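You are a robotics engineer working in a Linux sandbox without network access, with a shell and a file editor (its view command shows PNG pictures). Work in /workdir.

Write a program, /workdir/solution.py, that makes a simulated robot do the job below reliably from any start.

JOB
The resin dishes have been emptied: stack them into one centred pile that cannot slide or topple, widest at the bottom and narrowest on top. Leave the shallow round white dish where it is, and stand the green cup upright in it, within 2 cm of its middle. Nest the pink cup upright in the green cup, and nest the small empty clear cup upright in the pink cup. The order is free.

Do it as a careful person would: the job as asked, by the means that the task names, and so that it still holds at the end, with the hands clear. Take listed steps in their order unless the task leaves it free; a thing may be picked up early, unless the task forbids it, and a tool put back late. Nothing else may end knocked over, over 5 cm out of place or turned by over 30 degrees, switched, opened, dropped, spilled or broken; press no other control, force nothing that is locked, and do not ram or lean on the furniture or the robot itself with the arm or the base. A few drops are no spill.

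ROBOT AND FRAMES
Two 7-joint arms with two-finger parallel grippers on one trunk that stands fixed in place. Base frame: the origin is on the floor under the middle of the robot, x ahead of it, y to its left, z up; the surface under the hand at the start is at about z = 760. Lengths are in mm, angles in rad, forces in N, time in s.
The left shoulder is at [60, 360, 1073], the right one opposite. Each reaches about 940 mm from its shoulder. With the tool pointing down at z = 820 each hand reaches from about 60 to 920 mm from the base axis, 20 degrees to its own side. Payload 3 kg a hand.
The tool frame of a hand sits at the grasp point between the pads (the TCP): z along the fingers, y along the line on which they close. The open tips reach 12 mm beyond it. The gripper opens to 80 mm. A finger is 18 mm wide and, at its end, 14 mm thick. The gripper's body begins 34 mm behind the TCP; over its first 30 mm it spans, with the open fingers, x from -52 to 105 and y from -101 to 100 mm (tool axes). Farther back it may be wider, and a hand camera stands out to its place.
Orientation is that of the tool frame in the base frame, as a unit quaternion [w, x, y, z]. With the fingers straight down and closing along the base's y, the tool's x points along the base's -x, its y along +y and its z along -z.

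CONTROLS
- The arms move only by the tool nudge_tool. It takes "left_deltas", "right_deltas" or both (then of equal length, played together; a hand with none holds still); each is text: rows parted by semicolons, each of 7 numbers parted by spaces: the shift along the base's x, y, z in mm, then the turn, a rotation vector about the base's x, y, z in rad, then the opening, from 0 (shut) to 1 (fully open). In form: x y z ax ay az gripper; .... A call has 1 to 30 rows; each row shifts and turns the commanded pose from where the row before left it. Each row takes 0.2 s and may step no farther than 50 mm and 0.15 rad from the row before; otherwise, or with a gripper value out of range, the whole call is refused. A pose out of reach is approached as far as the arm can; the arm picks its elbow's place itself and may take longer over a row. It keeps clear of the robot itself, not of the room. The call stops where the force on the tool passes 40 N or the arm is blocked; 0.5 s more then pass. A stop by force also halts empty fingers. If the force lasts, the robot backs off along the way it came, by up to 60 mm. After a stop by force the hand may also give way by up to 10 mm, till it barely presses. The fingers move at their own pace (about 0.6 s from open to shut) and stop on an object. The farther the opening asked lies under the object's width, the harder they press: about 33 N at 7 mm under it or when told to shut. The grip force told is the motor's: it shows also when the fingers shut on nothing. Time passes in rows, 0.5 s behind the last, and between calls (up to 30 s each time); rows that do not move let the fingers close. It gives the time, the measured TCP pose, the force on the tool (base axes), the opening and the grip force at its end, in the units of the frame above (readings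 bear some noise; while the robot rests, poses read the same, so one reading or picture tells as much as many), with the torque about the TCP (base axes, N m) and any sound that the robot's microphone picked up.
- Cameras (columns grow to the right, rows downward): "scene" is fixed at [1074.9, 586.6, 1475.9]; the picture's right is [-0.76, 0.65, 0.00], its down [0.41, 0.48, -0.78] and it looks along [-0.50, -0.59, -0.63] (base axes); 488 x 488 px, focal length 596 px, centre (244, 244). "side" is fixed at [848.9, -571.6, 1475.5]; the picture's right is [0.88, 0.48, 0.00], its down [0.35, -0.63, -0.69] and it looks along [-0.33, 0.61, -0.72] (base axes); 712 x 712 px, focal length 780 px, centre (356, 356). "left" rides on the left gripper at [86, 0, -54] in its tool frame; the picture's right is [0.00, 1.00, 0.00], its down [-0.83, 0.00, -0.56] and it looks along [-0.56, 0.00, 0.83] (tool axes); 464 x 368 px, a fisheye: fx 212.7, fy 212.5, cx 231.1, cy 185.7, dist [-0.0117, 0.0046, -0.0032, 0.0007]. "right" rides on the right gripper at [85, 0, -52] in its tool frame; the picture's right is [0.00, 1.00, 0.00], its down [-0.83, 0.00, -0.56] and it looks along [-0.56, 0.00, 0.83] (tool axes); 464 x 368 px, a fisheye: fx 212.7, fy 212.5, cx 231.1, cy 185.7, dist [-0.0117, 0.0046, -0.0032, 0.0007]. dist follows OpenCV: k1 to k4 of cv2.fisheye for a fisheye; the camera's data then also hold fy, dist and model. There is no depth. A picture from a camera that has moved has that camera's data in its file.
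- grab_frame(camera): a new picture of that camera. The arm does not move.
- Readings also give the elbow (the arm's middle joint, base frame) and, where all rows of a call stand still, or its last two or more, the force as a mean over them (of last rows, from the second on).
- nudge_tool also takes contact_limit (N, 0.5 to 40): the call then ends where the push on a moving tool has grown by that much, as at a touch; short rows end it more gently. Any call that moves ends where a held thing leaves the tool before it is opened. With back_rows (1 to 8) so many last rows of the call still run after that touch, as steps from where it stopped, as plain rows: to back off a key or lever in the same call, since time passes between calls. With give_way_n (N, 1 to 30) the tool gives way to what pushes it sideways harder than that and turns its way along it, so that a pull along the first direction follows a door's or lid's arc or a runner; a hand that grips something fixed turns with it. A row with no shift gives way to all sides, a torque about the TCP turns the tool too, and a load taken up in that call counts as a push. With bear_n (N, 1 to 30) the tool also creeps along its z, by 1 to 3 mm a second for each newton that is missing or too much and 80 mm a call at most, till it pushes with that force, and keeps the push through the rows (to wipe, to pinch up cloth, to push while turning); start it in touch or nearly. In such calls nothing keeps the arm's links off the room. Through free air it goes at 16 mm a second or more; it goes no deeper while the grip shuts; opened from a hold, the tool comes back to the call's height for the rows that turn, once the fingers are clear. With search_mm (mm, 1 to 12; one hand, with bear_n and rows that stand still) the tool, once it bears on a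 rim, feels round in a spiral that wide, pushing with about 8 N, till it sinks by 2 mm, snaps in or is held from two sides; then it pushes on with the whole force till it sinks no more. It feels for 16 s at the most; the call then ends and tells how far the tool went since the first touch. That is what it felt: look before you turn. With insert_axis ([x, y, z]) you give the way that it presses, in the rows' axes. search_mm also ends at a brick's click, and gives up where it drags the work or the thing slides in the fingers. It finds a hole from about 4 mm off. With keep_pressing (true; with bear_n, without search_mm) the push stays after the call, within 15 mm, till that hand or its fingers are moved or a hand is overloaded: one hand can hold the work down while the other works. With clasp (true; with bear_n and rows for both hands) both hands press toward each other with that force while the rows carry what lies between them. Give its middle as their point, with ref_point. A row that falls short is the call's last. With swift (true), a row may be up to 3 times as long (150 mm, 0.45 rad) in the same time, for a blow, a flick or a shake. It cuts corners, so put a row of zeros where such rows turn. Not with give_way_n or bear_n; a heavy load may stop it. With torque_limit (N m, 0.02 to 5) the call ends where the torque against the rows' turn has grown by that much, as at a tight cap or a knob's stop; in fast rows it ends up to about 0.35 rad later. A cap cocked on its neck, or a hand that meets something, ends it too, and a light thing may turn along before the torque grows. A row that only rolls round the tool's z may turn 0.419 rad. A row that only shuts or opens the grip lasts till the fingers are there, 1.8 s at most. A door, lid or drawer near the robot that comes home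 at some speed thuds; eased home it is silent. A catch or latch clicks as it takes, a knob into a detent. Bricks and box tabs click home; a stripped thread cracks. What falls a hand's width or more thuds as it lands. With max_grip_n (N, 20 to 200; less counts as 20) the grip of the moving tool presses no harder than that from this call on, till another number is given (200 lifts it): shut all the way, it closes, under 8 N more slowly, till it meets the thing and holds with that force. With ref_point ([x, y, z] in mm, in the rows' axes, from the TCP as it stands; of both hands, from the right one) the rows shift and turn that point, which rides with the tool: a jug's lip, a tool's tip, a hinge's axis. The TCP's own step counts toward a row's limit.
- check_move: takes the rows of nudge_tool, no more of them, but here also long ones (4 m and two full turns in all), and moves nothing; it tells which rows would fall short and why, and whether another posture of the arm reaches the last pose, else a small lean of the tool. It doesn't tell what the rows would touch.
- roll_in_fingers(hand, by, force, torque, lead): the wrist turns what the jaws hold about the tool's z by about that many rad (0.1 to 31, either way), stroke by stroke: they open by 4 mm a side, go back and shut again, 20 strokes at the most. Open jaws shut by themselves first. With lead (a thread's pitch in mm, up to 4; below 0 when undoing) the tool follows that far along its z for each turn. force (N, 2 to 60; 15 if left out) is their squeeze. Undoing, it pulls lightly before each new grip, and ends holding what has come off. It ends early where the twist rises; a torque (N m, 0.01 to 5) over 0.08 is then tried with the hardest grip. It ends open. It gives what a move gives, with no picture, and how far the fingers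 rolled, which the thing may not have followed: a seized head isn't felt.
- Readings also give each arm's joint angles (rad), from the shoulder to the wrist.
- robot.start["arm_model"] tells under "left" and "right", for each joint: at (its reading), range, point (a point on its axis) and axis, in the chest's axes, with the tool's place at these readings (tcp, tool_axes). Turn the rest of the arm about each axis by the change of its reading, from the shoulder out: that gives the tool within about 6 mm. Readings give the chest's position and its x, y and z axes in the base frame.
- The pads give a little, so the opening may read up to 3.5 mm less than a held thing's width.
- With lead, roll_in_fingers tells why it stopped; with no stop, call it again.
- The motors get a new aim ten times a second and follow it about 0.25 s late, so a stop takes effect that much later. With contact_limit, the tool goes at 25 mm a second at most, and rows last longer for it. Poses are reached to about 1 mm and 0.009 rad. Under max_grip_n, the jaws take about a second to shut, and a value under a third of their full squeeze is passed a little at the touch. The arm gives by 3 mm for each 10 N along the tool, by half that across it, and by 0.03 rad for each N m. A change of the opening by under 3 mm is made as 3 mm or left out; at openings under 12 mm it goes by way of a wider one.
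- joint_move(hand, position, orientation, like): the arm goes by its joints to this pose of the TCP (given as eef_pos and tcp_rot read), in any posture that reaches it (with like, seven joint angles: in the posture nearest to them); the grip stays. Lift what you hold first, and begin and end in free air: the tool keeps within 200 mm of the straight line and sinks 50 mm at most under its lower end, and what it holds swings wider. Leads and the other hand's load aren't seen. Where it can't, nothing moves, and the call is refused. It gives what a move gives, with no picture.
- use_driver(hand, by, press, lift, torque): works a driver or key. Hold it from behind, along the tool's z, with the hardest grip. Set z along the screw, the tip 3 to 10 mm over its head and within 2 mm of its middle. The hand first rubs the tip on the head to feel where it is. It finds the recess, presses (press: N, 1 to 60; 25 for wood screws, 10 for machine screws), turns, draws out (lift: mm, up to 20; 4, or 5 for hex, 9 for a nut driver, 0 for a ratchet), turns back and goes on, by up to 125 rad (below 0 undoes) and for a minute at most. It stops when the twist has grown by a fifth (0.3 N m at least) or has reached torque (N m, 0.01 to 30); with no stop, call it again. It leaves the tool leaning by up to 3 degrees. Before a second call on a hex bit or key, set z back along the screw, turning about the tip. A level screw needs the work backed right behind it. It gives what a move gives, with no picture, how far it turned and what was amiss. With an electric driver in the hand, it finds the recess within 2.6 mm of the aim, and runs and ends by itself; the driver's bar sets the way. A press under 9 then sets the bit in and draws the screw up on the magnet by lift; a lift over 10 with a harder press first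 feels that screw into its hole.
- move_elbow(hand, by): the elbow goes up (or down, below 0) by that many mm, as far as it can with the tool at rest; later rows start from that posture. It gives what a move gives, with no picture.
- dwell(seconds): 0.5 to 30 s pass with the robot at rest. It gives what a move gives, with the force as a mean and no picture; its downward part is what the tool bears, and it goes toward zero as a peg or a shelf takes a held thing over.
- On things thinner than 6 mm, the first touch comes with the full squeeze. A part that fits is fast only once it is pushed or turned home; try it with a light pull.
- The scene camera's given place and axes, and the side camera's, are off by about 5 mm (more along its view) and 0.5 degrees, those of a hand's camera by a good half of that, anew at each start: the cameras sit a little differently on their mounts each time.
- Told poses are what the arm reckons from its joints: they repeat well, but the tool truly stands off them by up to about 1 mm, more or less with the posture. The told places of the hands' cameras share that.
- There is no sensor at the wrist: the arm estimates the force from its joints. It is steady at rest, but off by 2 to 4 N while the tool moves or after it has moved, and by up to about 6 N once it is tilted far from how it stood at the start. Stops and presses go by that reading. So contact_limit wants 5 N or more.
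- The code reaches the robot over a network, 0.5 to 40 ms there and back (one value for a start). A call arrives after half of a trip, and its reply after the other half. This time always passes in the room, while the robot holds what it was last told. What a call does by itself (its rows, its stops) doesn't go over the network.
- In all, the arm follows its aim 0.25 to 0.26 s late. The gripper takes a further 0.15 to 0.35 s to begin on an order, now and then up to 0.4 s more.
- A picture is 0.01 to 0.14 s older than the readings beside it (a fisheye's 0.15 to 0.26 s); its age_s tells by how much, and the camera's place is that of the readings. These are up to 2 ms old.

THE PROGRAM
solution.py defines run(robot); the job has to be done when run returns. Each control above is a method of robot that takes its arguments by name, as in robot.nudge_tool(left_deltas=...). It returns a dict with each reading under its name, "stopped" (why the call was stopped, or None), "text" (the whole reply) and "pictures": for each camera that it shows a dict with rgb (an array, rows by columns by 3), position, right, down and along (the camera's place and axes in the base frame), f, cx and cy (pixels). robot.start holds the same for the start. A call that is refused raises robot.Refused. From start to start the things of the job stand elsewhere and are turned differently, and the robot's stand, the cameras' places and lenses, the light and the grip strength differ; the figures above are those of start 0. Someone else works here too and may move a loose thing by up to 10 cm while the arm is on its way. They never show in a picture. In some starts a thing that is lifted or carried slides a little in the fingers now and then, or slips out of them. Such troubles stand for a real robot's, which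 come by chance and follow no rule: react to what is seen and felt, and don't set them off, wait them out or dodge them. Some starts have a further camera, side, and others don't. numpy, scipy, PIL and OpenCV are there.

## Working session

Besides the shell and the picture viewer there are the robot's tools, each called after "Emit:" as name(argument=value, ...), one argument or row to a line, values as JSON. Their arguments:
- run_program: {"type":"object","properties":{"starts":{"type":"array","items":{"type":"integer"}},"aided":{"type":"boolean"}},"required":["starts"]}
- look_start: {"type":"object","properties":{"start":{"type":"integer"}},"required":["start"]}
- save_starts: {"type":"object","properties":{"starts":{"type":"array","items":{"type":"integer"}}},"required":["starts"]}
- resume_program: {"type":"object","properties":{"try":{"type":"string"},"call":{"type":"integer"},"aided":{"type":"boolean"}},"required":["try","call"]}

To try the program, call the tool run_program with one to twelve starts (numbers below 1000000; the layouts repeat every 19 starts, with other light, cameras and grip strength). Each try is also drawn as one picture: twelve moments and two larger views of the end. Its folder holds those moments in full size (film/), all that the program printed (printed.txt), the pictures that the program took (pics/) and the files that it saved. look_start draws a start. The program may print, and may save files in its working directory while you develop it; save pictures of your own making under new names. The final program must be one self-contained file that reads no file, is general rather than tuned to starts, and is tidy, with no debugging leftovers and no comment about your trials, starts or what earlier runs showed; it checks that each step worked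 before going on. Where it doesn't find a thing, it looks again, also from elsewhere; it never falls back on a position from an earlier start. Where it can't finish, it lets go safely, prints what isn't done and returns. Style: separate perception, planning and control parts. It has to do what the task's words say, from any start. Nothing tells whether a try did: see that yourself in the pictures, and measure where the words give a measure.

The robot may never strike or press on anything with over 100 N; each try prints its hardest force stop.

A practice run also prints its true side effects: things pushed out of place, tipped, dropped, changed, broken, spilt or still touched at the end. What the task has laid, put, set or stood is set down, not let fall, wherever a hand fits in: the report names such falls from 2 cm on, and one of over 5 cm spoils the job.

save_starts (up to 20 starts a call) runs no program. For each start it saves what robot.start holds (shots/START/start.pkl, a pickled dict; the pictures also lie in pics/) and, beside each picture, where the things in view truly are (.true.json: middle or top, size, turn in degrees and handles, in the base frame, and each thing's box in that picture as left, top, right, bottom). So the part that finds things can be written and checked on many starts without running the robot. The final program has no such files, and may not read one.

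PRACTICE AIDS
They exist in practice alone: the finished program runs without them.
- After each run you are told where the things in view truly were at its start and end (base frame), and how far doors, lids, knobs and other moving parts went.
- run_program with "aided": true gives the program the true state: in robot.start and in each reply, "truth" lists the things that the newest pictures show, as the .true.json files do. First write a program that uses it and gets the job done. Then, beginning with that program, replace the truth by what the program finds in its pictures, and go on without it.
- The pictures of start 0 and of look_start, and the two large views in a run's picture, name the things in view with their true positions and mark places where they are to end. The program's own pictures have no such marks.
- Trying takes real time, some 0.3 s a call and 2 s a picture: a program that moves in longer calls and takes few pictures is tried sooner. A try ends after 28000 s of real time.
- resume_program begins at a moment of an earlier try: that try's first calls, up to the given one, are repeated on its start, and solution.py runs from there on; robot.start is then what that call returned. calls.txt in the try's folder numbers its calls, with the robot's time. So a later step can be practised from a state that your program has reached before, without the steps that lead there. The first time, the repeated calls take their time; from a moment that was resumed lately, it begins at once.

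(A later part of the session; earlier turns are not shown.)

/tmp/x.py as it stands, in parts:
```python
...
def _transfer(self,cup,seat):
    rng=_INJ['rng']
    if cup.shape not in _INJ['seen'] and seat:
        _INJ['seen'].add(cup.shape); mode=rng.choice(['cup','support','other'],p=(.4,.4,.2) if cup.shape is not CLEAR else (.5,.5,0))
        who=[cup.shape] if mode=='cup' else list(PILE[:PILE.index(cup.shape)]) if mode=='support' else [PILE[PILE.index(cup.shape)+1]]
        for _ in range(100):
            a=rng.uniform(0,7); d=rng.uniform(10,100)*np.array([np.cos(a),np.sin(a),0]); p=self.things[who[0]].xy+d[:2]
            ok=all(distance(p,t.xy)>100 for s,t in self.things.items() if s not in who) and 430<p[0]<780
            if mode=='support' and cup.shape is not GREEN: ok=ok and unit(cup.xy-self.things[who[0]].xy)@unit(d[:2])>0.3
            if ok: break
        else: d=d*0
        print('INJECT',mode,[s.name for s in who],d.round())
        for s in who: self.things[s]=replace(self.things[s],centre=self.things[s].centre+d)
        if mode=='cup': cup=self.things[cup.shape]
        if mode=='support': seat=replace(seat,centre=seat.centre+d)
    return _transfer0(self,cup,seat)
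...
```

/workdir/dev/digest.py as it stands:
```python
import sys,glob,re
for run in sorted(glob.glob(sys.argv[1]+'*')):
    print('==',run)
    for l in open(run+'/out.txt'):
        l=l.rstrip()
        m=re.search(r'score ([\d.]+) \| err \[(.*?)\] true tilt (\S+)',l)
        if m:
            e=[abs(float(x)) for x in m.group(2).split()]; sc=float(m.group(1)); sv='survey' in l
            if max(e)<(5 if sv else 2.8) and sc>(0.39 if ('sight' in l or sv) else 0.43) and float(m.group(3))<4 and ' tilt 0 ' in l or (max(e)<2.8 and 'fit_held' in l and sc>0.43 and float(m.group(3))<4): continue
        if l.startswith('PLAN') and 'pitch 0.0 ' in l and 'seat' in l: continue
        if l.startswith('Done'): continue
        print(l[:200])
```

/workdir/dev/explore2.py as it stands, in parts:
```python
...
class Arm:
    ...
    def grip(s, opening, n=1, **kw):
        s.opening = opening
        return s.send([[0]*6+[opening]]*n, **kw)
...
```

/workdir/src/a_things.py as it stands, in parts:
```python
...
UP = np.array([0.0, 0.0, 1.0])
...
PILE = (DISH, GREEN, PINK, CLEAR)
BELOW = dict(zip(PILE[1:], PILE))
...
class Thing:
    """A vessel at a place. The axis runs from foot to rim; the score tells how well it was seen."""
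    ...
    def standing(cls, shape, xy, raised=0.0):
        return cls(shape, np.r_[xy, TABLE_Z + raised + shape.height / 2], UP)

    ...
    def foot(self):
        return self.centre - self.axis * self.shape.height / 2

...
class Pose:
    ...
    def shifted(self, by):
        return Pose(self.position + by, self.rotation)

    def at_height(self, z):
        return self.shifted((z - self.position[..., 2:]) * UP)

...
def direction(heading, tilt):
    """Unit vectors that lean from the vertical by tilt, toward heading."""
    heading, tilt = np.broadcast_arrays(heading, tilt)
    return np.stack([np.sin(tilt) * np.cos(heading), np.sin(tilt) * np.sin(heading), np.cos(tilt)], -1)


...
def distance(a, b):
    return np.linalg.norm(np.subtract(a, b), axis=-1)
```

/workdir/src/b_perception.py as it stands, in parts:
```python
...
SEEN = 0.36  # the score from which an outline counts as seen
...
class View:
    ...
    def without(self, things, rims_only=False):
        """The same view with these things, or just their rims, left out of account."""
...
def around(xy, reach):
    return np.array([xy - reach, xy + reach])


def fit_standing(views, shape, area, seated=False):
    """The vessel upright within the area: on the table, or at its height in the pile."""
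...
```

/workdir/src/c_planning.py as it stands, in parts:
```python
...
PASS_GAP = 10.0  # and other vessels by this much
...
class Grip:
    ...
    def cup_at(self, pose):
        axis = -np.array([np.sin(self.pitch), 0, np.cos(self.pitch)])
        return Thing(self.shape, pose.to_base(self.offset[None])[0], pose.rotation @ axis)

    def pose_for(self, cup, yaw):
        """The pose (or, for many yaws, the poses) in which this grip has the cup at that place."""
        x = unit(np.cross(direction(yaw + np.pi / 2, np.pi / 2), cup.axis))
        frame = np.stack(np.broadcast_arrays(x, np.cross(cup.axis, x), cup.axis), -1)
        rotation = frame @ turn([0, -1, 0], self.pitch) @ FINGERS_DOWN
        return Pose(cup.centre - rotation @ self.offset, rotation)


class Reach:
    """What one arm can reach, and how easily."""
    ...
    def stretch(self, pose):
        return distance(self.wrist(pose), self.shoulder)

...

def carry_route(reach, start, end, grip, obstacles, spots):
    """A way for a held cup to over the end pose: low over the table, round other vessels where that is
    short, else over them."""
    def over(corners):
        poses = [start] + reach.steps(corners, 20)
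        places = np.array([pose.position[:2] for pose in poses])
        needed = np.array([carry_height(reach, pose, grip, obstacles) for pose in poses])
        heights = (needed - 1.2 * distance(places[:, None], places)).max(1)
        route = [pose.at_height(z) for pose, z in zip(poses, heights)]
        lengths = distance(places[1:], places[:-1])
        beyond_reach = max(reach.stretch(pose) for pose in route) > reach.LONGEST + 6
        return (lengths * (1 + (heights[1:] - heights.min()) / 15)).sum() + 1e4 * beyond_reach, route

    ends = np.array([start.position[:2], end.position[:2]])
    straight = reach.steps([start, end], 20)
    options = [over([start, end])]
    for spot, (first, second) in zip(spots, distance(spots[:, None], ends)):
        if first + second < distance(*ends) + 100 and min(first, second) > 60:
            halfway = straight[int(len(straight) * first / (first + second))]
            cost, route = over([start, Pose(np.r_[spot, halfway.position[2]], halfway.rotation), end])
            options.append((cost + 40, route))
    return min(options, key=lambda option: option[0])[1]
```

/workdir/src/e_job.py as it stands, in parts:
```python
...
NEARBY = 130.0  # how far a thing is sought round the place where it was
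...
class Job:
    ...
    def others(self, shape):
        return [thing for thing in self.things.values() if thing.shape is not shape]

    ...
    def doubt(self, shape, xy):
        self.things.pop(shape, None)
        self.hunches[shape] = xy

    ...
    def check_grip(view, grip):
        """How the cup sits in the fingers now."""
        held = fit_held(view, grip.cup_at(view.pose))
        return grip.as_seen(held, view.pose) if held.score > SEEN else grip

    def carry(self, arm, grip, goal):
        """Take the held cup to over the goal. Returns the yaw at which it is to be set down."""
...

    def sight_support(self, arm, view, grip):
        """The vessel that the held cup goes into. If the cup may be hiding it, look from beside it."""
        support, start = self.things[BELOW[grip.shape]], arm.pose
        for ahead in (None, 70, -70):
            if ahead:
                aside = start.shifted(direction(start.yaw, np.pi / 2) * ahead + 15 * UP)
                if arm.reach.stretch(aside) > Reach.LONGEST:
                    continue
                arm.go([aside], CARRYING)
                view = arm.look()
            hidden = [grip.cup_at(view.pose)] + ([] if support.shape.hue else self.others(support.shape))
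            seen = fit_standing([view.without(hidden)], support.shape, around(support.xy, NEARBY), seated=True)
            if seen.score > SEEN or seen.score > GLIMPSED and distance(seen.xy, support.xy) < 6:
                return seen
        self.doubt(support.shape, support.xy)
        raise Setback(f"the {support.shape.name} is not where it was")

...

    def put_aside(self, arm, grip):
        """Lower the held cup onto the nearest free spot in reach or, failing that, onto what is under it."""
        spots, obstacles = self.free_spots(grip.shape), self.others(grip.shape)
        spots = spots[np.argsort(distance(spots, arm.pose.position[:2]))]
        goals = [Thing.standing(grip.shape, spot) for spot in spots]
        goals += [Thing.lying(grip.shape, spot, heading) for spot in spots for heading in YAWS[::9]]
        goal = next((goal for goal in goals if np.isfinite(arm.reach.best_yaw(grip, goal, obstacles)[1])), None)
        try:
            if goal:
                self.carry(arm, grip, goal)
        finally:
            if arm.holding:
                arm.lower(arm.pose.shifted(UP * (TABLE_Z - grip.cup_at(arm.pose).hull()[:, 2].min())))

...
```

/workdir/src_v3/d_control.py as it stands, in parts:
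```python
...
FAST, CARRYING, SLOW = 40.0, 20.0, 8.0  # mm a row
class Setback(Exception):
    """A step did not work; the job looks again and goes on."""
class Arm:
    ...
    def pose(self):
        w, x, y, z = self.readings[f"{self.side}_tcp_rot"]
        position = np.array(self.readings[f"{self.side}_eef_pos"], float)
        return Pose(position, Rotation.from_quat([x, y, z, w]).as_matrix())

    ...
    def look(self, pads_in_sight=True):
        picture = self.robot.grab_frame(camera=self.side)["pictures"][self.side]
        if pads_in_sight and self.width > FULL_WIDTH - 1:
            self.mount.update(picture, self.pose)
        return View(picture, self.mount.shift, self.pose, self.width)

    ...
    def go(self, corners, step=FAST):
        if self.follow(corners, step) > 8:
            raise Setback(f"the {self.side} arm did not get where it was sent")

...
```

```bash
cd /workdir; python3 - <<'E'
def sub(f,a,b):
    s=open(f).read(); assert s.count(a)==1,(f,a,s.count(a)); open(f,'w').write(s.replace(a,b))
sub('src/e_job.py','''        support, start = self.things[BELOW[grip.shape]], arm.pose
        for ahead in (None, 70, -70):
            if ahead:
                aside = start.shifted(direction(start.yaw, np.pi / 2) * ahead + 15 * UP)
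                if arm.reach.stretch(aside) > Reach.LONGEST:
                    continue
                arm.go([aside], CARRYING)
                view = arm.look()
            hidden = [grip.cup_at(view.pose)] + ([] if support.shape.hue else self.others(support.shape))
''','''        support = self.things[BELOW[grip.shape]]
        for aside in [None] + side_steps(arm.reach, arm.pose, grip, self.others(grip.shape)):
            if aside:
                arm.go([arm.pose.at_height(aside.position[2]), aside], CARRYING)
                view = arm.look()
            hidden = [grip.cup_at(view.pose)] + ([] if support.shape.hue else self.others(support.shape))
''')
sub('src/c_planning.py','''def carry_route(''','''def side_steps(reach, pose, grip, obstacles):
    """Poses in reach round this one, at a height at which the held cup clears all the obstacles."""
    rise = max(thing.top for thing in obstacles) + PASS_GAP - grip.cup_at(pose).foot[2]
    poses = [pose.shifted(90 * direction(pose.yaw + heading, np.pi / 2) + max(0, rise) * UP)
             for heading in (np.pi / 2, -np.pi / 2, 0, np.pi)]
    return [pose for pose in poses if reach.stretch(pose) < reach.LONGEST]


def carry_route(''')
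E
sed -e "s/mode=rng.choice(\['cup','support','other'\].*/mode='support'/" -e "s/rng.uniform(10,100)/rng.uniform(12,45)/" -e "s/>0.3$/>-0.3/" dev/inj_move.py > dev/inj_support.py
(cat dev/inj_support.py; echo "SALT=1") > /tmp/x.py; ./build.sh dev /tmp/x.py
```

```text
1249 solution.py
```

Emit:
run_program(
  starts=[15,7,9,13,17],
  aided=true,
)

```text
start 15: the program ran to its end; ended at 118 s after 94 calls; force stops 0; side effects: none; picture: runs/018_start15/film.png
truly, at the start (base frame, mm): green silicone cup middle [749.0, -114.0, 788.0], turned -147.0 degrees; coaster mould middle [611.0, -160.0, 768.0], turned -21.0 degrees; pink silicone cup middle [778.0, 105.0, 788.0], turned -4.0 degrees; spare cup middle [662.0, 308.0, 793.0], turned -147.0 degrees; kitchen scale tare button middle [859.0, 315.0, 779.0], slid to -0.0 (shut 0.0, open 2.0)
truly, at the end (base frame, mm): green silicone cup middle [612.0, -160.0, 792.0], turned -147.0 degrees; coaster mould middle [611.0, -160.0, 768.0], turned -21.0 degrees; pink silicone cup middle [612.0, -160.0, 817.0], turned -33.0 degrees; spare cup middle [612.0, -160.0, 829.0], turned -177.0 degrees; silver key clip middle [655.0, -711.0, 762.0], turned -90.0 degrees; brass key clip middle [645.0, -756.0, 762.0], turned -90.0 degrees
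truly, parts that move: kitchen scale tare button slides from 0 (shut) to 2 (open) mm: -0 at the start, -0 to -0 on the way, -0 at the end; letter mould left edge turns from 0 (shut) to 80 (open) degrees: 0 at the start, 0 to 0 on the way, 0 at the end; letter mould right edge turns from 0 (shut) to 80 (open) degrees: 0 at the start, 0 to 0 on the way, 0 at the end; charm mould right edge turns from 0 (shut) to 80 (open) degrees: -0 at the start, -0 to -0 on the way, -0 at the end; charm mould left edge turns from 0 (shut) to 80 (open) degrees: 0 at the start, 0 to 0 on the way, 0 at the end; timer dial turns from 0 (shut) to 355 (open) degrees: 0 at the start, 0 to 0 on the way, 0 at the end
Done: the green, pink and clear cups are nested in the white dish.

start 7: the program ran to its end; ended at 119 s after 93 calls; force stops 0; side effects: none; picture: runs/018_start7/film.png
truly, at the start (base frame, mm): green silicone cup middle [574.0, -517.0, 788.0], turned -81.0 degrees; coaster mould middle [583.0, -237.0, 768.0], turned -125.0 degrees; pink silicone cup middle [610.0, 30.0, 788.0], turned -165.0 degrees; spare cup middle [593.0, 150.0, 793.0], turned -82.0 degrees; art brush middle [745.0, -590.0, 765.0], turned -88.0 degrees; silver key clip middle [555.0, -711.0, 762.0], turned -90.0 degrees
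truly, at the end (base frame, mm): green silicone cup middle [584.0, -237.0, 792.0], turned -51.0 degrees; coaster mould middle [583.0, -237.0, 768.0], turned -125.0 degrees; pink silicone cup middle [584.0, -237.0, 816.0], turned 124.0 degrees; spare cup middle [584.0, -237.0, 828.0], turned -113.0 degrees; stir stick middle [584.0, 632.0, 761.0], turned -94.0 degrees; stir stick middle [616.0, 640.0, 761.0], turned -89.0 degrees; stir stick middle [648.0, 632.0, 761.0], turned -92.0 degrees; silver key clip middle [555.0, -711.0, 762.0], turned -90.0 degrees; kitchen timer middle [515.0, 740.0, 777.0], turned -90.0 degrees; stir stick middle [680.0, 640.0, 761.0], turned -87.0 degrees; brass key clip middle [545.0, -756.0, 762.0], turned -90.0 degrees; art brush middle [745.0, -590.0, 765.0], turned -88.0 degrees; kitchen scale tare button middle [759.0, 315.0, 779.0], slid to -0.0 (shut 0.0, open 2.0); sanding block middle [700.0, -735.0, 775.0], turned 0.0 degrees; oval flag charm middle [682.0, -841.0, 912.0], turned -90.0 degrees; rough glitter coaster middle [818.0, -555.0, 764.0], turned -90.0 degrees
truly, parts that move: kitchen scale tare button slides from 0 (shut) to 2 (open) mm: -0 at the start, -0 to -0 on the way, -0 at the end; letter mould left edge turns from 0 (shut) to 80 (open) degrees: 0 at the start, 0 to 0 on the way, 0 at the end; letter mould right edge turns from 0 (shut) to 80 (open) degrees: 0 at the start, 0 to 0 on the way, 0 at the end; charm mould left edge turns from 0 (shut) to 80 (open) degrees: 0 at the start, 0 to 0 on the way, 0 at the end; charm mould right edge turns from 0 (shut) to 80 (open) degrees: -0 at the start, -0 to -0 on the way, -0 at the end; silver key clip gate turns from 0 (shut) to 30 (open) degrees: -0 at the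 start, -0 to -0 on the way, -0 at the end; brass key clip gate turns from 0 (shut) to 30 (open) degrees: -0 at the start, -0 to -0 on the way, -0 at the end; timer dial turns from 0 (shut) to 355 (open) degrees: 0 at the start, 0 to 0 on the way, 0 at the end
Done: the green, pink and clear cups are nested in the white dish.

start 9: the program ran to its end; ended at 181 s after 138 calls; force stops 0; side effects: none; picture: runs/018_start9/film.png
truly, at the start (base frame, mm): green silicone cup middle [604.0, -469.0, 788.0], turned -175.0 degrees; coaster mould middle [763.0, -343.0, 768.0], turned 40.0 degrees; pink silicone cup middle [673.0, 60.0, 788.0], turned -124.0 degrees; spare cup middle [760.0, 340.0, 793.0], turned 87.0 degrees; resin l letter middle [919.0, 77.0, 766.0], turned -90.0 degrees; letter mould right edge middle [944.0, 82.0, 765.0], turned to 0.0 degrees (shut 0.0, open 80.0); letter mould middle [945.0, 150.0, 765.0], turned -90.0 degrees; letter mould left edge middle [943.0, 216.0, 765.0], turned to 0.0 degrees (shut 0.0, open 80.0)
truly, at the end (base frame, mm): green silicone cup middle [764.0, -343.0, 792.0], turned -163.0 degrees; coaster mould middle [763.0, -343.0, 768.0], turned 40.0 degrees; pink silicone cup middle [764.0, -343.0, 816.0], turned -156.0 degrees; spare cup middle [763.0, -343.0, 829.0], turned 27.0 degrees; silver key clip middle [655.0, -661.0, 762.0], turned -90.0 degrees; brass key clip middle [645.0, -706.0, 762.0], turned -90.0 degrees; stir stick middle [684.0, 682.0, 761.0], turned -94.0 degrees; timer dial middle [615.0, 790.0, 808.0], turned to 0.0 degrees (shut 0.0, open 355.0); stir stick middle [716.0, 690.0, 761.0], turned -89.0 degrees; kitchen timer middle [615.0, 790.0, 777.0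], turned -90.0 degrees; stir stick middle [748.0, 682.0, 761.0], turned -92.0 degrees; oval flag charm middle [782.0, -791.0, 912.0], turned -90.0 degrees; key ring middle [614.0, -824.0, 766.0], turned 35.0 degrees; stir stick middle [780.0, 690.0, 761.0], turned -87.0 degrees
truly, parts that move: letter mould right edge turns from 0 (shut) to 80 (open) degrees: 0 at the start, 0 to 0 on the way, 0 at the end; letter mould left edge turns from 0 (shut) to 80 (open) degrees: 0 at the start, 0 to 0 on the way, 0 at the end; kitchen scale tare button slides from 0 (shut) to 2 (open) mm: -0 at the start, -0 to -0 on the way, -0 at the end; charm mould right edge turns from 0 (shut) to 80 (open) degrees: -0 at the start, -0 to -0 on the way, -0 at the end; charm mould left edge turns from 0 (shut) to 80 (open) degrees: 0 at the start, 0 to 0 on the way, 0 at the end; timer dial turns from 0 (shut) to 355 (open) degrees: 0 at the start, 0 to 0 on the way, 0 at the end; silver key clip gate turns from 0 (shut) to 30 (open) degrees: -0 at the start, -0 to -0 on the way, -0 at the end; brass key clip gate turns from 0 (shut) to 30 (open) degrees: -0 at the start, -0 to -0 on the way, -0 at the end
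Setback: the cup slipped out of the fingers.
Done: the green, pink and clear cups are nested in the white dish.

start 13: the program ran to its end; ended at 192 s after 146 calls; force stops 0; side effects: none; picture: runs/018_start13/film.png
truly, at the start (base frame, mm): green silicone cup middle [660.0, -288.0, 788.0], turned 58.0 degrees; coaster mould middle [766.0, -75.0, 768.0], turned 6.0 degrees; pink silicone cup middle [760.0, 158.0, 788.0], turned -83.0 degrees; spare cup middle [704.0, 314.0, 793.0], turned -58.0 degrees; kitchen scale tare button middle [809.0, 365.0, 779.0], slid to -0.0 (shut 0.0, open 2.0); charm mould right edge middle [895.0, -143.0, 762.0], turned to -0.0 degrees (shut 0.0, open 80.0)
truly, at the end (base frame, mm): green silicone cup middle [768.0, -76.0, 792.0], turned 67.0 degrees; coaster mould middle [766.0, -75.0, 768.0], turned 6.0 degrees; pink silicone cup middle [768.0, -76.0, 816.0], turned -84.0 degrees; spare cup middle [768.0, -76.0, 829.0], turned -38.0 degrees; silver key clip middle [605.0, -661.0, 762.0], turned -90.0 degrees; brass key clip middle [595.0, -706.0, 762.0], turned -90.0 degrees; stir stick middle [634.0, 682.0, 761.0], turned -94.0 degrees; stir stick middle [666.0, 690.0, 761.0], turned -89.0 degrees; timer dial middle [565.0, 790.0, 808.0], turned to 0.0 degrees (shut 0.0, open 355.0); stir stick middle [698.0, 682.0, 761.0], turned -92.0 degrees; kitchen timer middle [565.0, 790.0, 777.0], turned -90.0 degrees; art brush middle [795.0, -540.0, 765.0], turned -88.0 degrees; oval flag charm middle [732.0, -791.0, 912.0], turned -90.0 degrees; stir stick middle [730.0, 690.0, 761.0], turned -87.0 degrees; sanding block middle [750.0, -685.0, 775.0], turned 0.0 degrees; kitchen scale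 tare button middle [809.0, 365.0, 779.0], slid to -0.0 (shut 0.0, open 2.0)
truly, parts that move: kitchen scale tare button slides from 0 (shut) to 2 (open) mm: -0 at the start, -0 to -0 on the way, -0 at the end; charm mould right edge turns from 0 (shut) to 80 (open) degrees: -0 at the start, -0 to -0 on the way, -0 at the end; letter mould left edge turns from 0 (shut) to 80 (open) degrees: 0 at the start, 0 to 0 on the way, 0 at the end; letter mould right edge turns from 0 (shut) to 80 (open) degrees: 0 at the start, 0 to 0 on the way, 0 at the end; charm mould left edge turns from 0 (shut) to 80 (open) degrees: 0 at the start, 0 to 0 on the way, 0 at the end; timer dial turns from 0 (shut) to 355 (open) degrees: 0 at the start, 0 to 0 on the way, 0 at the end
Setback: the place for the pink cup is out of reach.
Setback: the place for the clear cup is out of reach.
Done: the green, pink and clear cups are nested in the white dish.

start 17: the program ran to its end; ended at 227 s after 171 calls; force stops 0; side effects: none; picture: runs/018_start17/film.png
truly, at the start (base frame, mm): green silicone cup middle [719.0, -325.0, 788.0], turned 167.0 degrees; coaster mould middle [808.0, -7.0, 768.0], turned 2.0 degrees; pink silicone cup middle [626.0, 129.0, 788.0], turned 21.0 degrees; spare cup middle [722.0, 435.0, 793.0], turned 89.0 degrees
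truly, at the end (base frame, mm): green silicone cup middle [809.0, -8.0, 792.0], turned -172.0 degrees; coaster mould middle [808.0, -7.0, 768.0], turned 2.0 degrees; pink silicone cup middle [809.0, -8.0, 816.0], turned -12.0 degrees; spare cup middle [809.0, -8.0, 828.0], turned 38.0 degrees; silver key clip middle [655.0, -611.0, 762.0], turned -90.0 degrees; brass key clip middle [645.0, -656.0, 762.0], turned -90.0 degrees; oval flag charm middle [782.0, -741.0, 912.0], turned -90.0 degrees; stir stick middle [684.0, 732.0, 761.0], turned -94.0 degrees; key ring middle [642.0, -774.0, 766.0], turned -65.0 degrees; sanding block middle [800.0, -635.0, 775.0], turned 0.0 degrees; fittings tray middle [645.0, -790.0, 768.0], turned -90.0 degrees; key ring middle [671.0, -784.0, 766.0], turned -50.0 degrees; key ring middle [641.0, -803.0, 766.0], turned -40.0 degrees; art brush middle [845.0, -490.0, 765.0], turned -88.0 degrees
truly, parts that move: kitchen scale tare button slides from 0 (shut) to 2 (open) mm: -0 at the start, -0 to -0 on the way, -0 at the end; letter mould left edge turns from 0 (shut) to 80 (open) degrees: 0 at the start, 0 to 0 on the way, 0 at the end; letter mould right edge turns from 0 (shut) to 80 (open) degrees: 0 at the start, 0 to 0 on the way, 0 at the end; charm mould left edge turns from 0 (shut) to 80 (open) degrees: 0 at the start, 0 to 0 on the way, 0 at the end; charm mould right edge turns from 0 (shut) to 80 (open) degrees: -0 at the start, -0 to -0 on the way, -0 at the end; silver key clip gate turns from 0 (shut) to 30 (open) degrees: -0 at the start, -0 to -0 on the way, -0 at the end; brass key clip gate turns from 0 (shut) to 30 (open) degrees: -0 at the start, -0 to -0 on the way, -0 at the end; timer dial turns from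 0 (shut) to 355 (open) degrees: 0 at the start, 0 to 0 on the way, 0 at the end
Setback: the place for the green cup is out of reach.
Setback: the place for the pink cup is out of reach.
Setback: the place for the clear cup is out of reach.
Done: the green, pink and clear cups are nested in the white dish.
```

```bash
cd /workdir; python3 dev/digest.py runs/018_ | grep -v "update white dish" | cut -c1-170
```

```text
== runs/018_start13
INJECT support ['white dish'] [  5. -16.   0.]
INJECT support ['white dish', 'green cup'] [-42.  14.   0.]
PLAN pink cup left pitch 0.17 yaws 0.17 -0.52 seat effort 6.5 (0.0s)
  #53 t67.3 fit_standing sight_support green cup [734.  -56.3 791.5] tilt 0 score 0.33 | err [-33.   19.7  -0.5] true tilt 0 (0.1s)
  #57 t73.9 STOP follow<lower<put_aside<transfer: stopped in row 5 (left hand): the force on the tool changed by as much as was asked; the commanded pose now lies on the 
Setback: the place for the pink cup is out of reach.
PLAN pink cup right pitch 0.17 yaws -0.35 0.35 seat effort 6.9 (0.0s)
INJECT support ['white dish', 'green cup', 'pink cup'] [-11.  41.   0.]
PLAN clear cup left pitch 0.17 yaws 0.00 -0.52 seat effort 7.1 (0.0s)
  #109 t142.1 fit_standing sight_support pink cup [768.3 -77.1 815.5] tilt 0 score 0.35 | err [ 0.3 -1.1 -0.5] true tilt 1 (0.1s)
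Setback: the place for the clear cup is out of reach.
PLAN clear cup right pitch 0.17 yaws -0.52 0.35 seat effort 7.7 (0.0s)
  #145 t187.8 locate update clear cup [767.3 -76.1 826.5] tilt 0 score 0.43 | err [-0.7 -0.1 -2.5] true tilt 2 (0.2s)
END [([766.0, -75.0, 768.0], 0), ([768.0, -76.0, 792.0], 0), ([768.0, -76.0, 816.0], 1), ([768.0, -76.0, 829.0], 2)]
== runs/018_start15
INJECT support ['white dish'] [ 10. -10.   0.]
  #26 t32.2 fit_standing sight_support white dish [ 612.3 -159.9  768.5] tilt 0 score 0.39 | err [1.3 0.1 0.5] true tilt 0 (0.1s)
INJECT support ['white dish', 'green cup'] [36.  6.  0.]
PLAN pink cup left pitch 0.17 yaws -0.35 -0.70 seat effort 6.0 (0.0s)
INJECT support ['white dish', 'green cup', 'pink cup'] [31. 24.  0.]
END [([611.0, -160.0, 768.0], 0), ([612.0, -160.0, 792.0], 0), ([612.0, -160.0, 817.0], 0), ([612.0, -160.0, 829.0], 1)]
== runs/018_start17
INJECT support ['white dish'] [-37. -15.   0.]
PLAN green cup right pitch 0.17 yaws 0.00 0.35 seat effort 2.9 (0.0s)
  #26 t36.3 fit_standing sight_support white dish [807.2  -1.2 768.5] tilt 0 score 0.21 | err [-0.8  5.8  0.5] true tilt 0 (0.1s)
  #28 t38.9 fit_standing sight_support white dish [809.8  -6.3 768.5] tilt 0 score 0.39 | err [1.8 0.7 0.5] true tilt 0 (0.1s)
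Setback: the place for the green cup is out of reach.
PLAN green cup right pitch 0.3 yaws 0.70 0.35 seat effort 5.1 (0.0s)
  #53 t67.9 fit_standing sight_support white dish [809.   -7.9 768.5] tilt 0 score 0.38 | err [ 1.  -0.9  0.5] true tilt 0 (0.1s)
INJECT support ['white dish', 'green cup'] [-34.   6.   0.]
PLAN pink cup right pitch 0.17 yaws 0.70 0.52 seat effort 6.6 (0.0s)
  #79 t98.0 fit_standing sight_support green cup [807.6  -9.  791.5] tilt 0 score 0.29 | err [-1.4 -1.  -0.5] true tilt 0 (0.1s)
Setback: the place for the pink cup is out of reach.
PLAN pink cup left pitch 0.42 yaws -0.35 -0.35 seat effort 8.1 (0.0s)
INJECT support ['white dish', 'green cup', 'pink cup'] [-45.   5.   0.]
PLAN clear cup left pitch 0.17 yaws 0.17 -0.52 seat effort 6.7 (0.0s)
  #134 t168.3 fit_standing sight_support pink cup [804.   -9.3 815.5] tilt 0 score 0.27 | err [-5.  -1.3 -0.5] true tilt 0 (0.1s)
Setback: the place for the clear cup is out of reach.
PLAN clear cup left pitch 0.42 yaws -0.70 -0.52 seat effort 8.4 (0.0s)
  #149 t185.9 refit confirm clear cup [800.9 122.  792.5] tilt 0 score 0.42 | err [-2.1  1.  -0.5] true tilt 0 (0.1s)
  #170 t210.4 locate update clear cup [807.3  -9.2 826.5] tilt 0 score 0.38 | err [-1.7 -1.2 -1.5] true tilt 0 (13.0s)
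END [([808.0, -7.0, 768.0], 0), ([809.0, -8.0, 792.0], 0), ([809.0, -8.0, 816.0], 0), ([809.0, -8.0, 828.0], 0)]
== runs/018_start7
INJECT support ['white dish'] [ 6. 28.  0.]
INJECT support ['white dish', 'green cup'] [-12.   4.   0.]
  #53 t67.9 fit_standing sight_support green cup [ 582.2 -237.9  791.5] tilt 0 score 0.33 | err [-1.8 -0.9 -0.5] true tilt 0 (0.1s)
INJECT support ['white dish', 'green cup', 'pink cup'] [27. 18.  0.]
END [([583.0, -237.0, 768.0], 0), ([584.0, -237.0, 792.0], 0), ([584.0, -237.0, 816.0], 0), ([584.0, -237.0, 828.0], 2)]
== runs/018_start9
INJECT support ['white dish'] [15.  4.  0.]
INJECT support ['white dish', 'green cup'] [-13.  39.   0.]
INJECT support ['white dish', 'green cup', 'pink cup'] [-20.   9.   0.]
PLAN clear cup left pitch 0.0 yaws 0.00 -0.35 (array([640., 160.]), 0.0) effort 8.7 (1.7s)
  #77 t102.4 STOP follow<go<carry<transfer: stopped in row 10 (left hand): the held thing left the tool; the commanded pose is now the measured one
Setback: the cup slipped out of the fingers.
PLAN clear cup left pitch 0.0 yaws -0.17 -0.35 (array([640., 160.]), 0.0) effort 7.5 (1.9s)
  #100 t127.4 STOP follow<go<carry<transfer: stopped in row 6 (left hand): the held thing left the tool; the commanded pose is now the measured one
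Setback: the cup slipped out of the fingers.
PLAN clear cup right pitch 0.42 yaws 0.70 0.17 seat effort 8.7 (0.0s)
  #124 t162.1 fit_standing sight_support pink cup [ 764.1 -342.9  815.5] tilt 0 score 0.35 | err [ 0.1  0.1 -0.5] true tilt 0 (0.1s)
  #137 t177.5 locate update clear cup [ 762.6 -343.   826.5] tilt 0 score 0.42 | err [-0.4 -0.  -2.5] true tilt 2 (0.2s)
END [([763.0, -343.0, 768.0], 0), ([764.0, -343.0, 792.0], 0), ([764.0, -343.0, 816.0], 0), ([763.0, -343.0, 829.0], 2)]
```

```bash
cd /workdir; python3 - <<'E'
import glob,re,collections,numpy as np
R=collections.defaultdict(list)
for f in sorted(glob.glob('runs/01[1-4]_*/out.txt')):
    pitch=None
    for l in open(f):
        m=re.search(r'PLAN .* pitch (\S+)',l)
        if m: pitch=m.group(1)
        m=re.search(r'sight_support (\w+).* score ([\d.]+)',l)
        if m: R[m.group(1),pitch].append(float(m.group(2)))
for k in sorted(R): print(k,len(R[k]),sorted(R[k])[:8],np.median(R[k]))
E
sed -n '/INJECT support .*green cup.\]/,/INJECT support .*pink/p' runs/018_start13/out.txt | cut -c1-175 | head -24
```

```text
('green', '0.0') 29 [0.4, 0.41, 0.41, 0.42, 0.42, 0.42, 0.42, 0.42] 0.44
('green', '0.3') 8 [0.46, 0.46, 0.47, 0.48, 0.48, 0.49, 0.49, 0.5] 0.48
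('green', '0.42') 2 [0.47, 0.5] 0.485
('pink', '0.0') 28 [0.43, 0.43, 0.43, 0.43, 0.44, 0.44, 0.44, 0.44] 0.45
('pink', '0.17') 3 [0.44, 0.46, 0.48] 0.46
('pink', '0.42') 3 [0.44, 0.45, 0.45] 0.45
('white', '0.0') 42 [0.37, 0.38, 0.39, 0.39, 0.39, 0.39, 0.39, 0.39] 0.41
INJECT support ['white dish', 'green cup'] [-42.  14.   0.]
PLAN pink cup left pitch 0.17 yaws 0.17 -0.52 seat effort 6.5 (0.0s)
  #40 t52.0 refit confirm pink cup [759.8 156.3 787.5] tilt 0 score 0.58 | err [-0.2 -1.7 -0.5] true tilt 0 (0.0s)
  #42 t54.1 refit confirm pink cup [759.8 157.5 787.5] tilt 0 score 0.57 | err [-0.2 -0.5 -0.5] true tilt 0 (0.0s)
  #45 t57.4 fit_held pick pink cup [760.3 158.4 787.6] tilt 0 score 0.55 | err [ 0.3  0.4 -0.4] true tilt 0 (0.1s)
  #51 t63.1 fit_held check_grip pink cup [760.1 157.4 815. ] tilt 0 score 0.52 | err [ 0.1  0.4 -0. ] true tilt 0 (0.1s)
  #53 t67.3 fit_held check_grip pink cup [724.7 -61.4 856.5] tilt 0 score 0.54 | err [0.7 0.6 0.5] true tilt 0 (0.1s)
  #53 t67.3 fit_standing sight_support green cup [734.  -56.3 791.5] tilt 0 score 0.33 | err [-33.   19.7  -0.5] true tilt 0 (0.1s)
  #55 t69.6 fit_standing sight_support green cup [766.5 -76.7 791.5] tilt 0 score 0.47 | err [-0.5 -0.7 -0.5] true tilt 0 (0.1s)
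  #57 t73.9 STOP follow<lower<put_aside<transfer: stopped in row 5 (left hand): the force on the tool changed by as much as was asked; the commanded pose now lies on the row's
Setback: the place for the pink cup is out of reach.
  #64 t82.0 locate update pink cup [719.4  38.4 787.5] tilt 0 score 0.60 | err [ 0.4 -1.6 -0.5] true tilt 0 (0.2s)
PLAN pink cup right pitch 0.17 yaws -0.35 0.35 seat effort 6.9 (0.0s)
  #68 t90.6 refit confirm pink cup [720.2  38.4 787.5] tilt 0 score 0.61 | err [ 1.2 -1.6 -0.5] true tilt 0 (0.0s)
  #70 t92.7 refit confirm pink cup [719.2  39.3 787.5] tilt 0 score 0.57 | err [ 0.2 -0.7 -0.5] true tilt 0 (0.0s)
  #74 t96.9 fit_held pick pink cup [719.2  40.2 787.7] tilt 0 score 0.55 | err [ 0.2  0.2 -0.3] true tilt 0 (0.1s)
  #80 t103.5 fit_held check_grip pink cup [718.8  39.4 816.1] tilt 0 score 0.52 | err [-0.2  0.4  0.1] true tilt 1 (0.1s)
  #82 t106.6 fit_held check_grip pink cup [766.3 -77.9 856.9] tilt 0 score 0.52 | err [ 0.3 -0.9 -0.1] true tilt 0 (0.1s)
  #82 t106.6 fit_standing sight_support green cup [768.4 -76.3 791.5] tilt 0 score 0.45 | err [ 1.4 -0.3 -0.5] true tilt 0 (0.1s)
  #91 t116.6 locate update pink cup [769.2 -76.3 815.5] tilt 0 score 0.61 | err [ 1.2 -0.3 -0.5] true tilt 1 (0.2s)
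  #91 t116.6 locate update white dish [767.2 -76.2 768.5] tilt 0 score 0.38 | err [ 1.2 -1.2  0.5] true tilt 0 (0.3s)
INJECT support ['white dish', 'green cup', 'pink cup'] [-11.  41.   0.]
```

```bash
cd /workdir; python3 - <<'E'
s=open('src/e_job.py').read()
a=s.index('    def sight_support(self'); b=s.index('    def put_aside(self')
s=s[:a]+'''    def sight_support(self, view, grip):
        """The vessel that the held cup goes into, or None if the view doesn't show it."""
        support = self.things[BELOW[grip.shape]]
        hidden = [grip.cup_at(view.pose)] + ([] if support.shape.hue else self.others(support.shape))
        seen = fit_standing([view.without(hidden)], support.shape, around(support.xy, NEARBY), seated=True)
        return seen if seen.score > SEEN else None

    def seek_support(self, arm, grip):
        """Look for that vessel from one side after another, as the held cup may be hiding it."""
        for aside in side_steps(arm.reach, arm.pose, grip, self.others(grip.shape)):
            arm.go([arm.pose.at_height(aside.position[2]), aside], CARRYING)
            if support := self.sight_support(arm.look(), grip):
                return support
        below = BELOW[grip.shape]
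        self.doubt(below, self.things[below].xy)
        raise Setback(f"the {below.name} is not where it was")

    def aim(self, arm, grip, goal):
        """Bring the held cup over the vessel it goes into, until the pictures show both where they should be."""
        support = None
        for _ in range(4):
            yaw = self.carry(arm, grip, goal)
            view = arm.look()
            grip = self.check_grip(view, grip)
            support = self.sight_support(view, grip) or support or self.seek_support(arm, grip)
            if distance(support.xy, self.things[support.shape].xy) > 8:
                for lower in PILE[:PILE.index(support.shape)]:
                    self.things[lower] = Thing.standing(lower, support.xy, lower.seat)
            self.things[support.shape] = support
            goal = Thing.standing(grip.shape, support.xy, grip.shape.seat)
            if distance(grip.cup_at(arm.pose).xy, goal.xy) < 12:
                return grip, grip.pose_for(goal, yaw)
        raise Setback(f"the {grip.shape.name} could not be lined up")

'''+s[b:]
open('src/e_job.py','w').write(s)
E
(cat dev/inj_drop.py; echo "SALT,WEIGHTS,RANGE=7,(.2,.4,.4),(5,110)") > /tmp/x.py; ./build.sh dev /tmp/x.py
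```

```text
1252 solution.py
```

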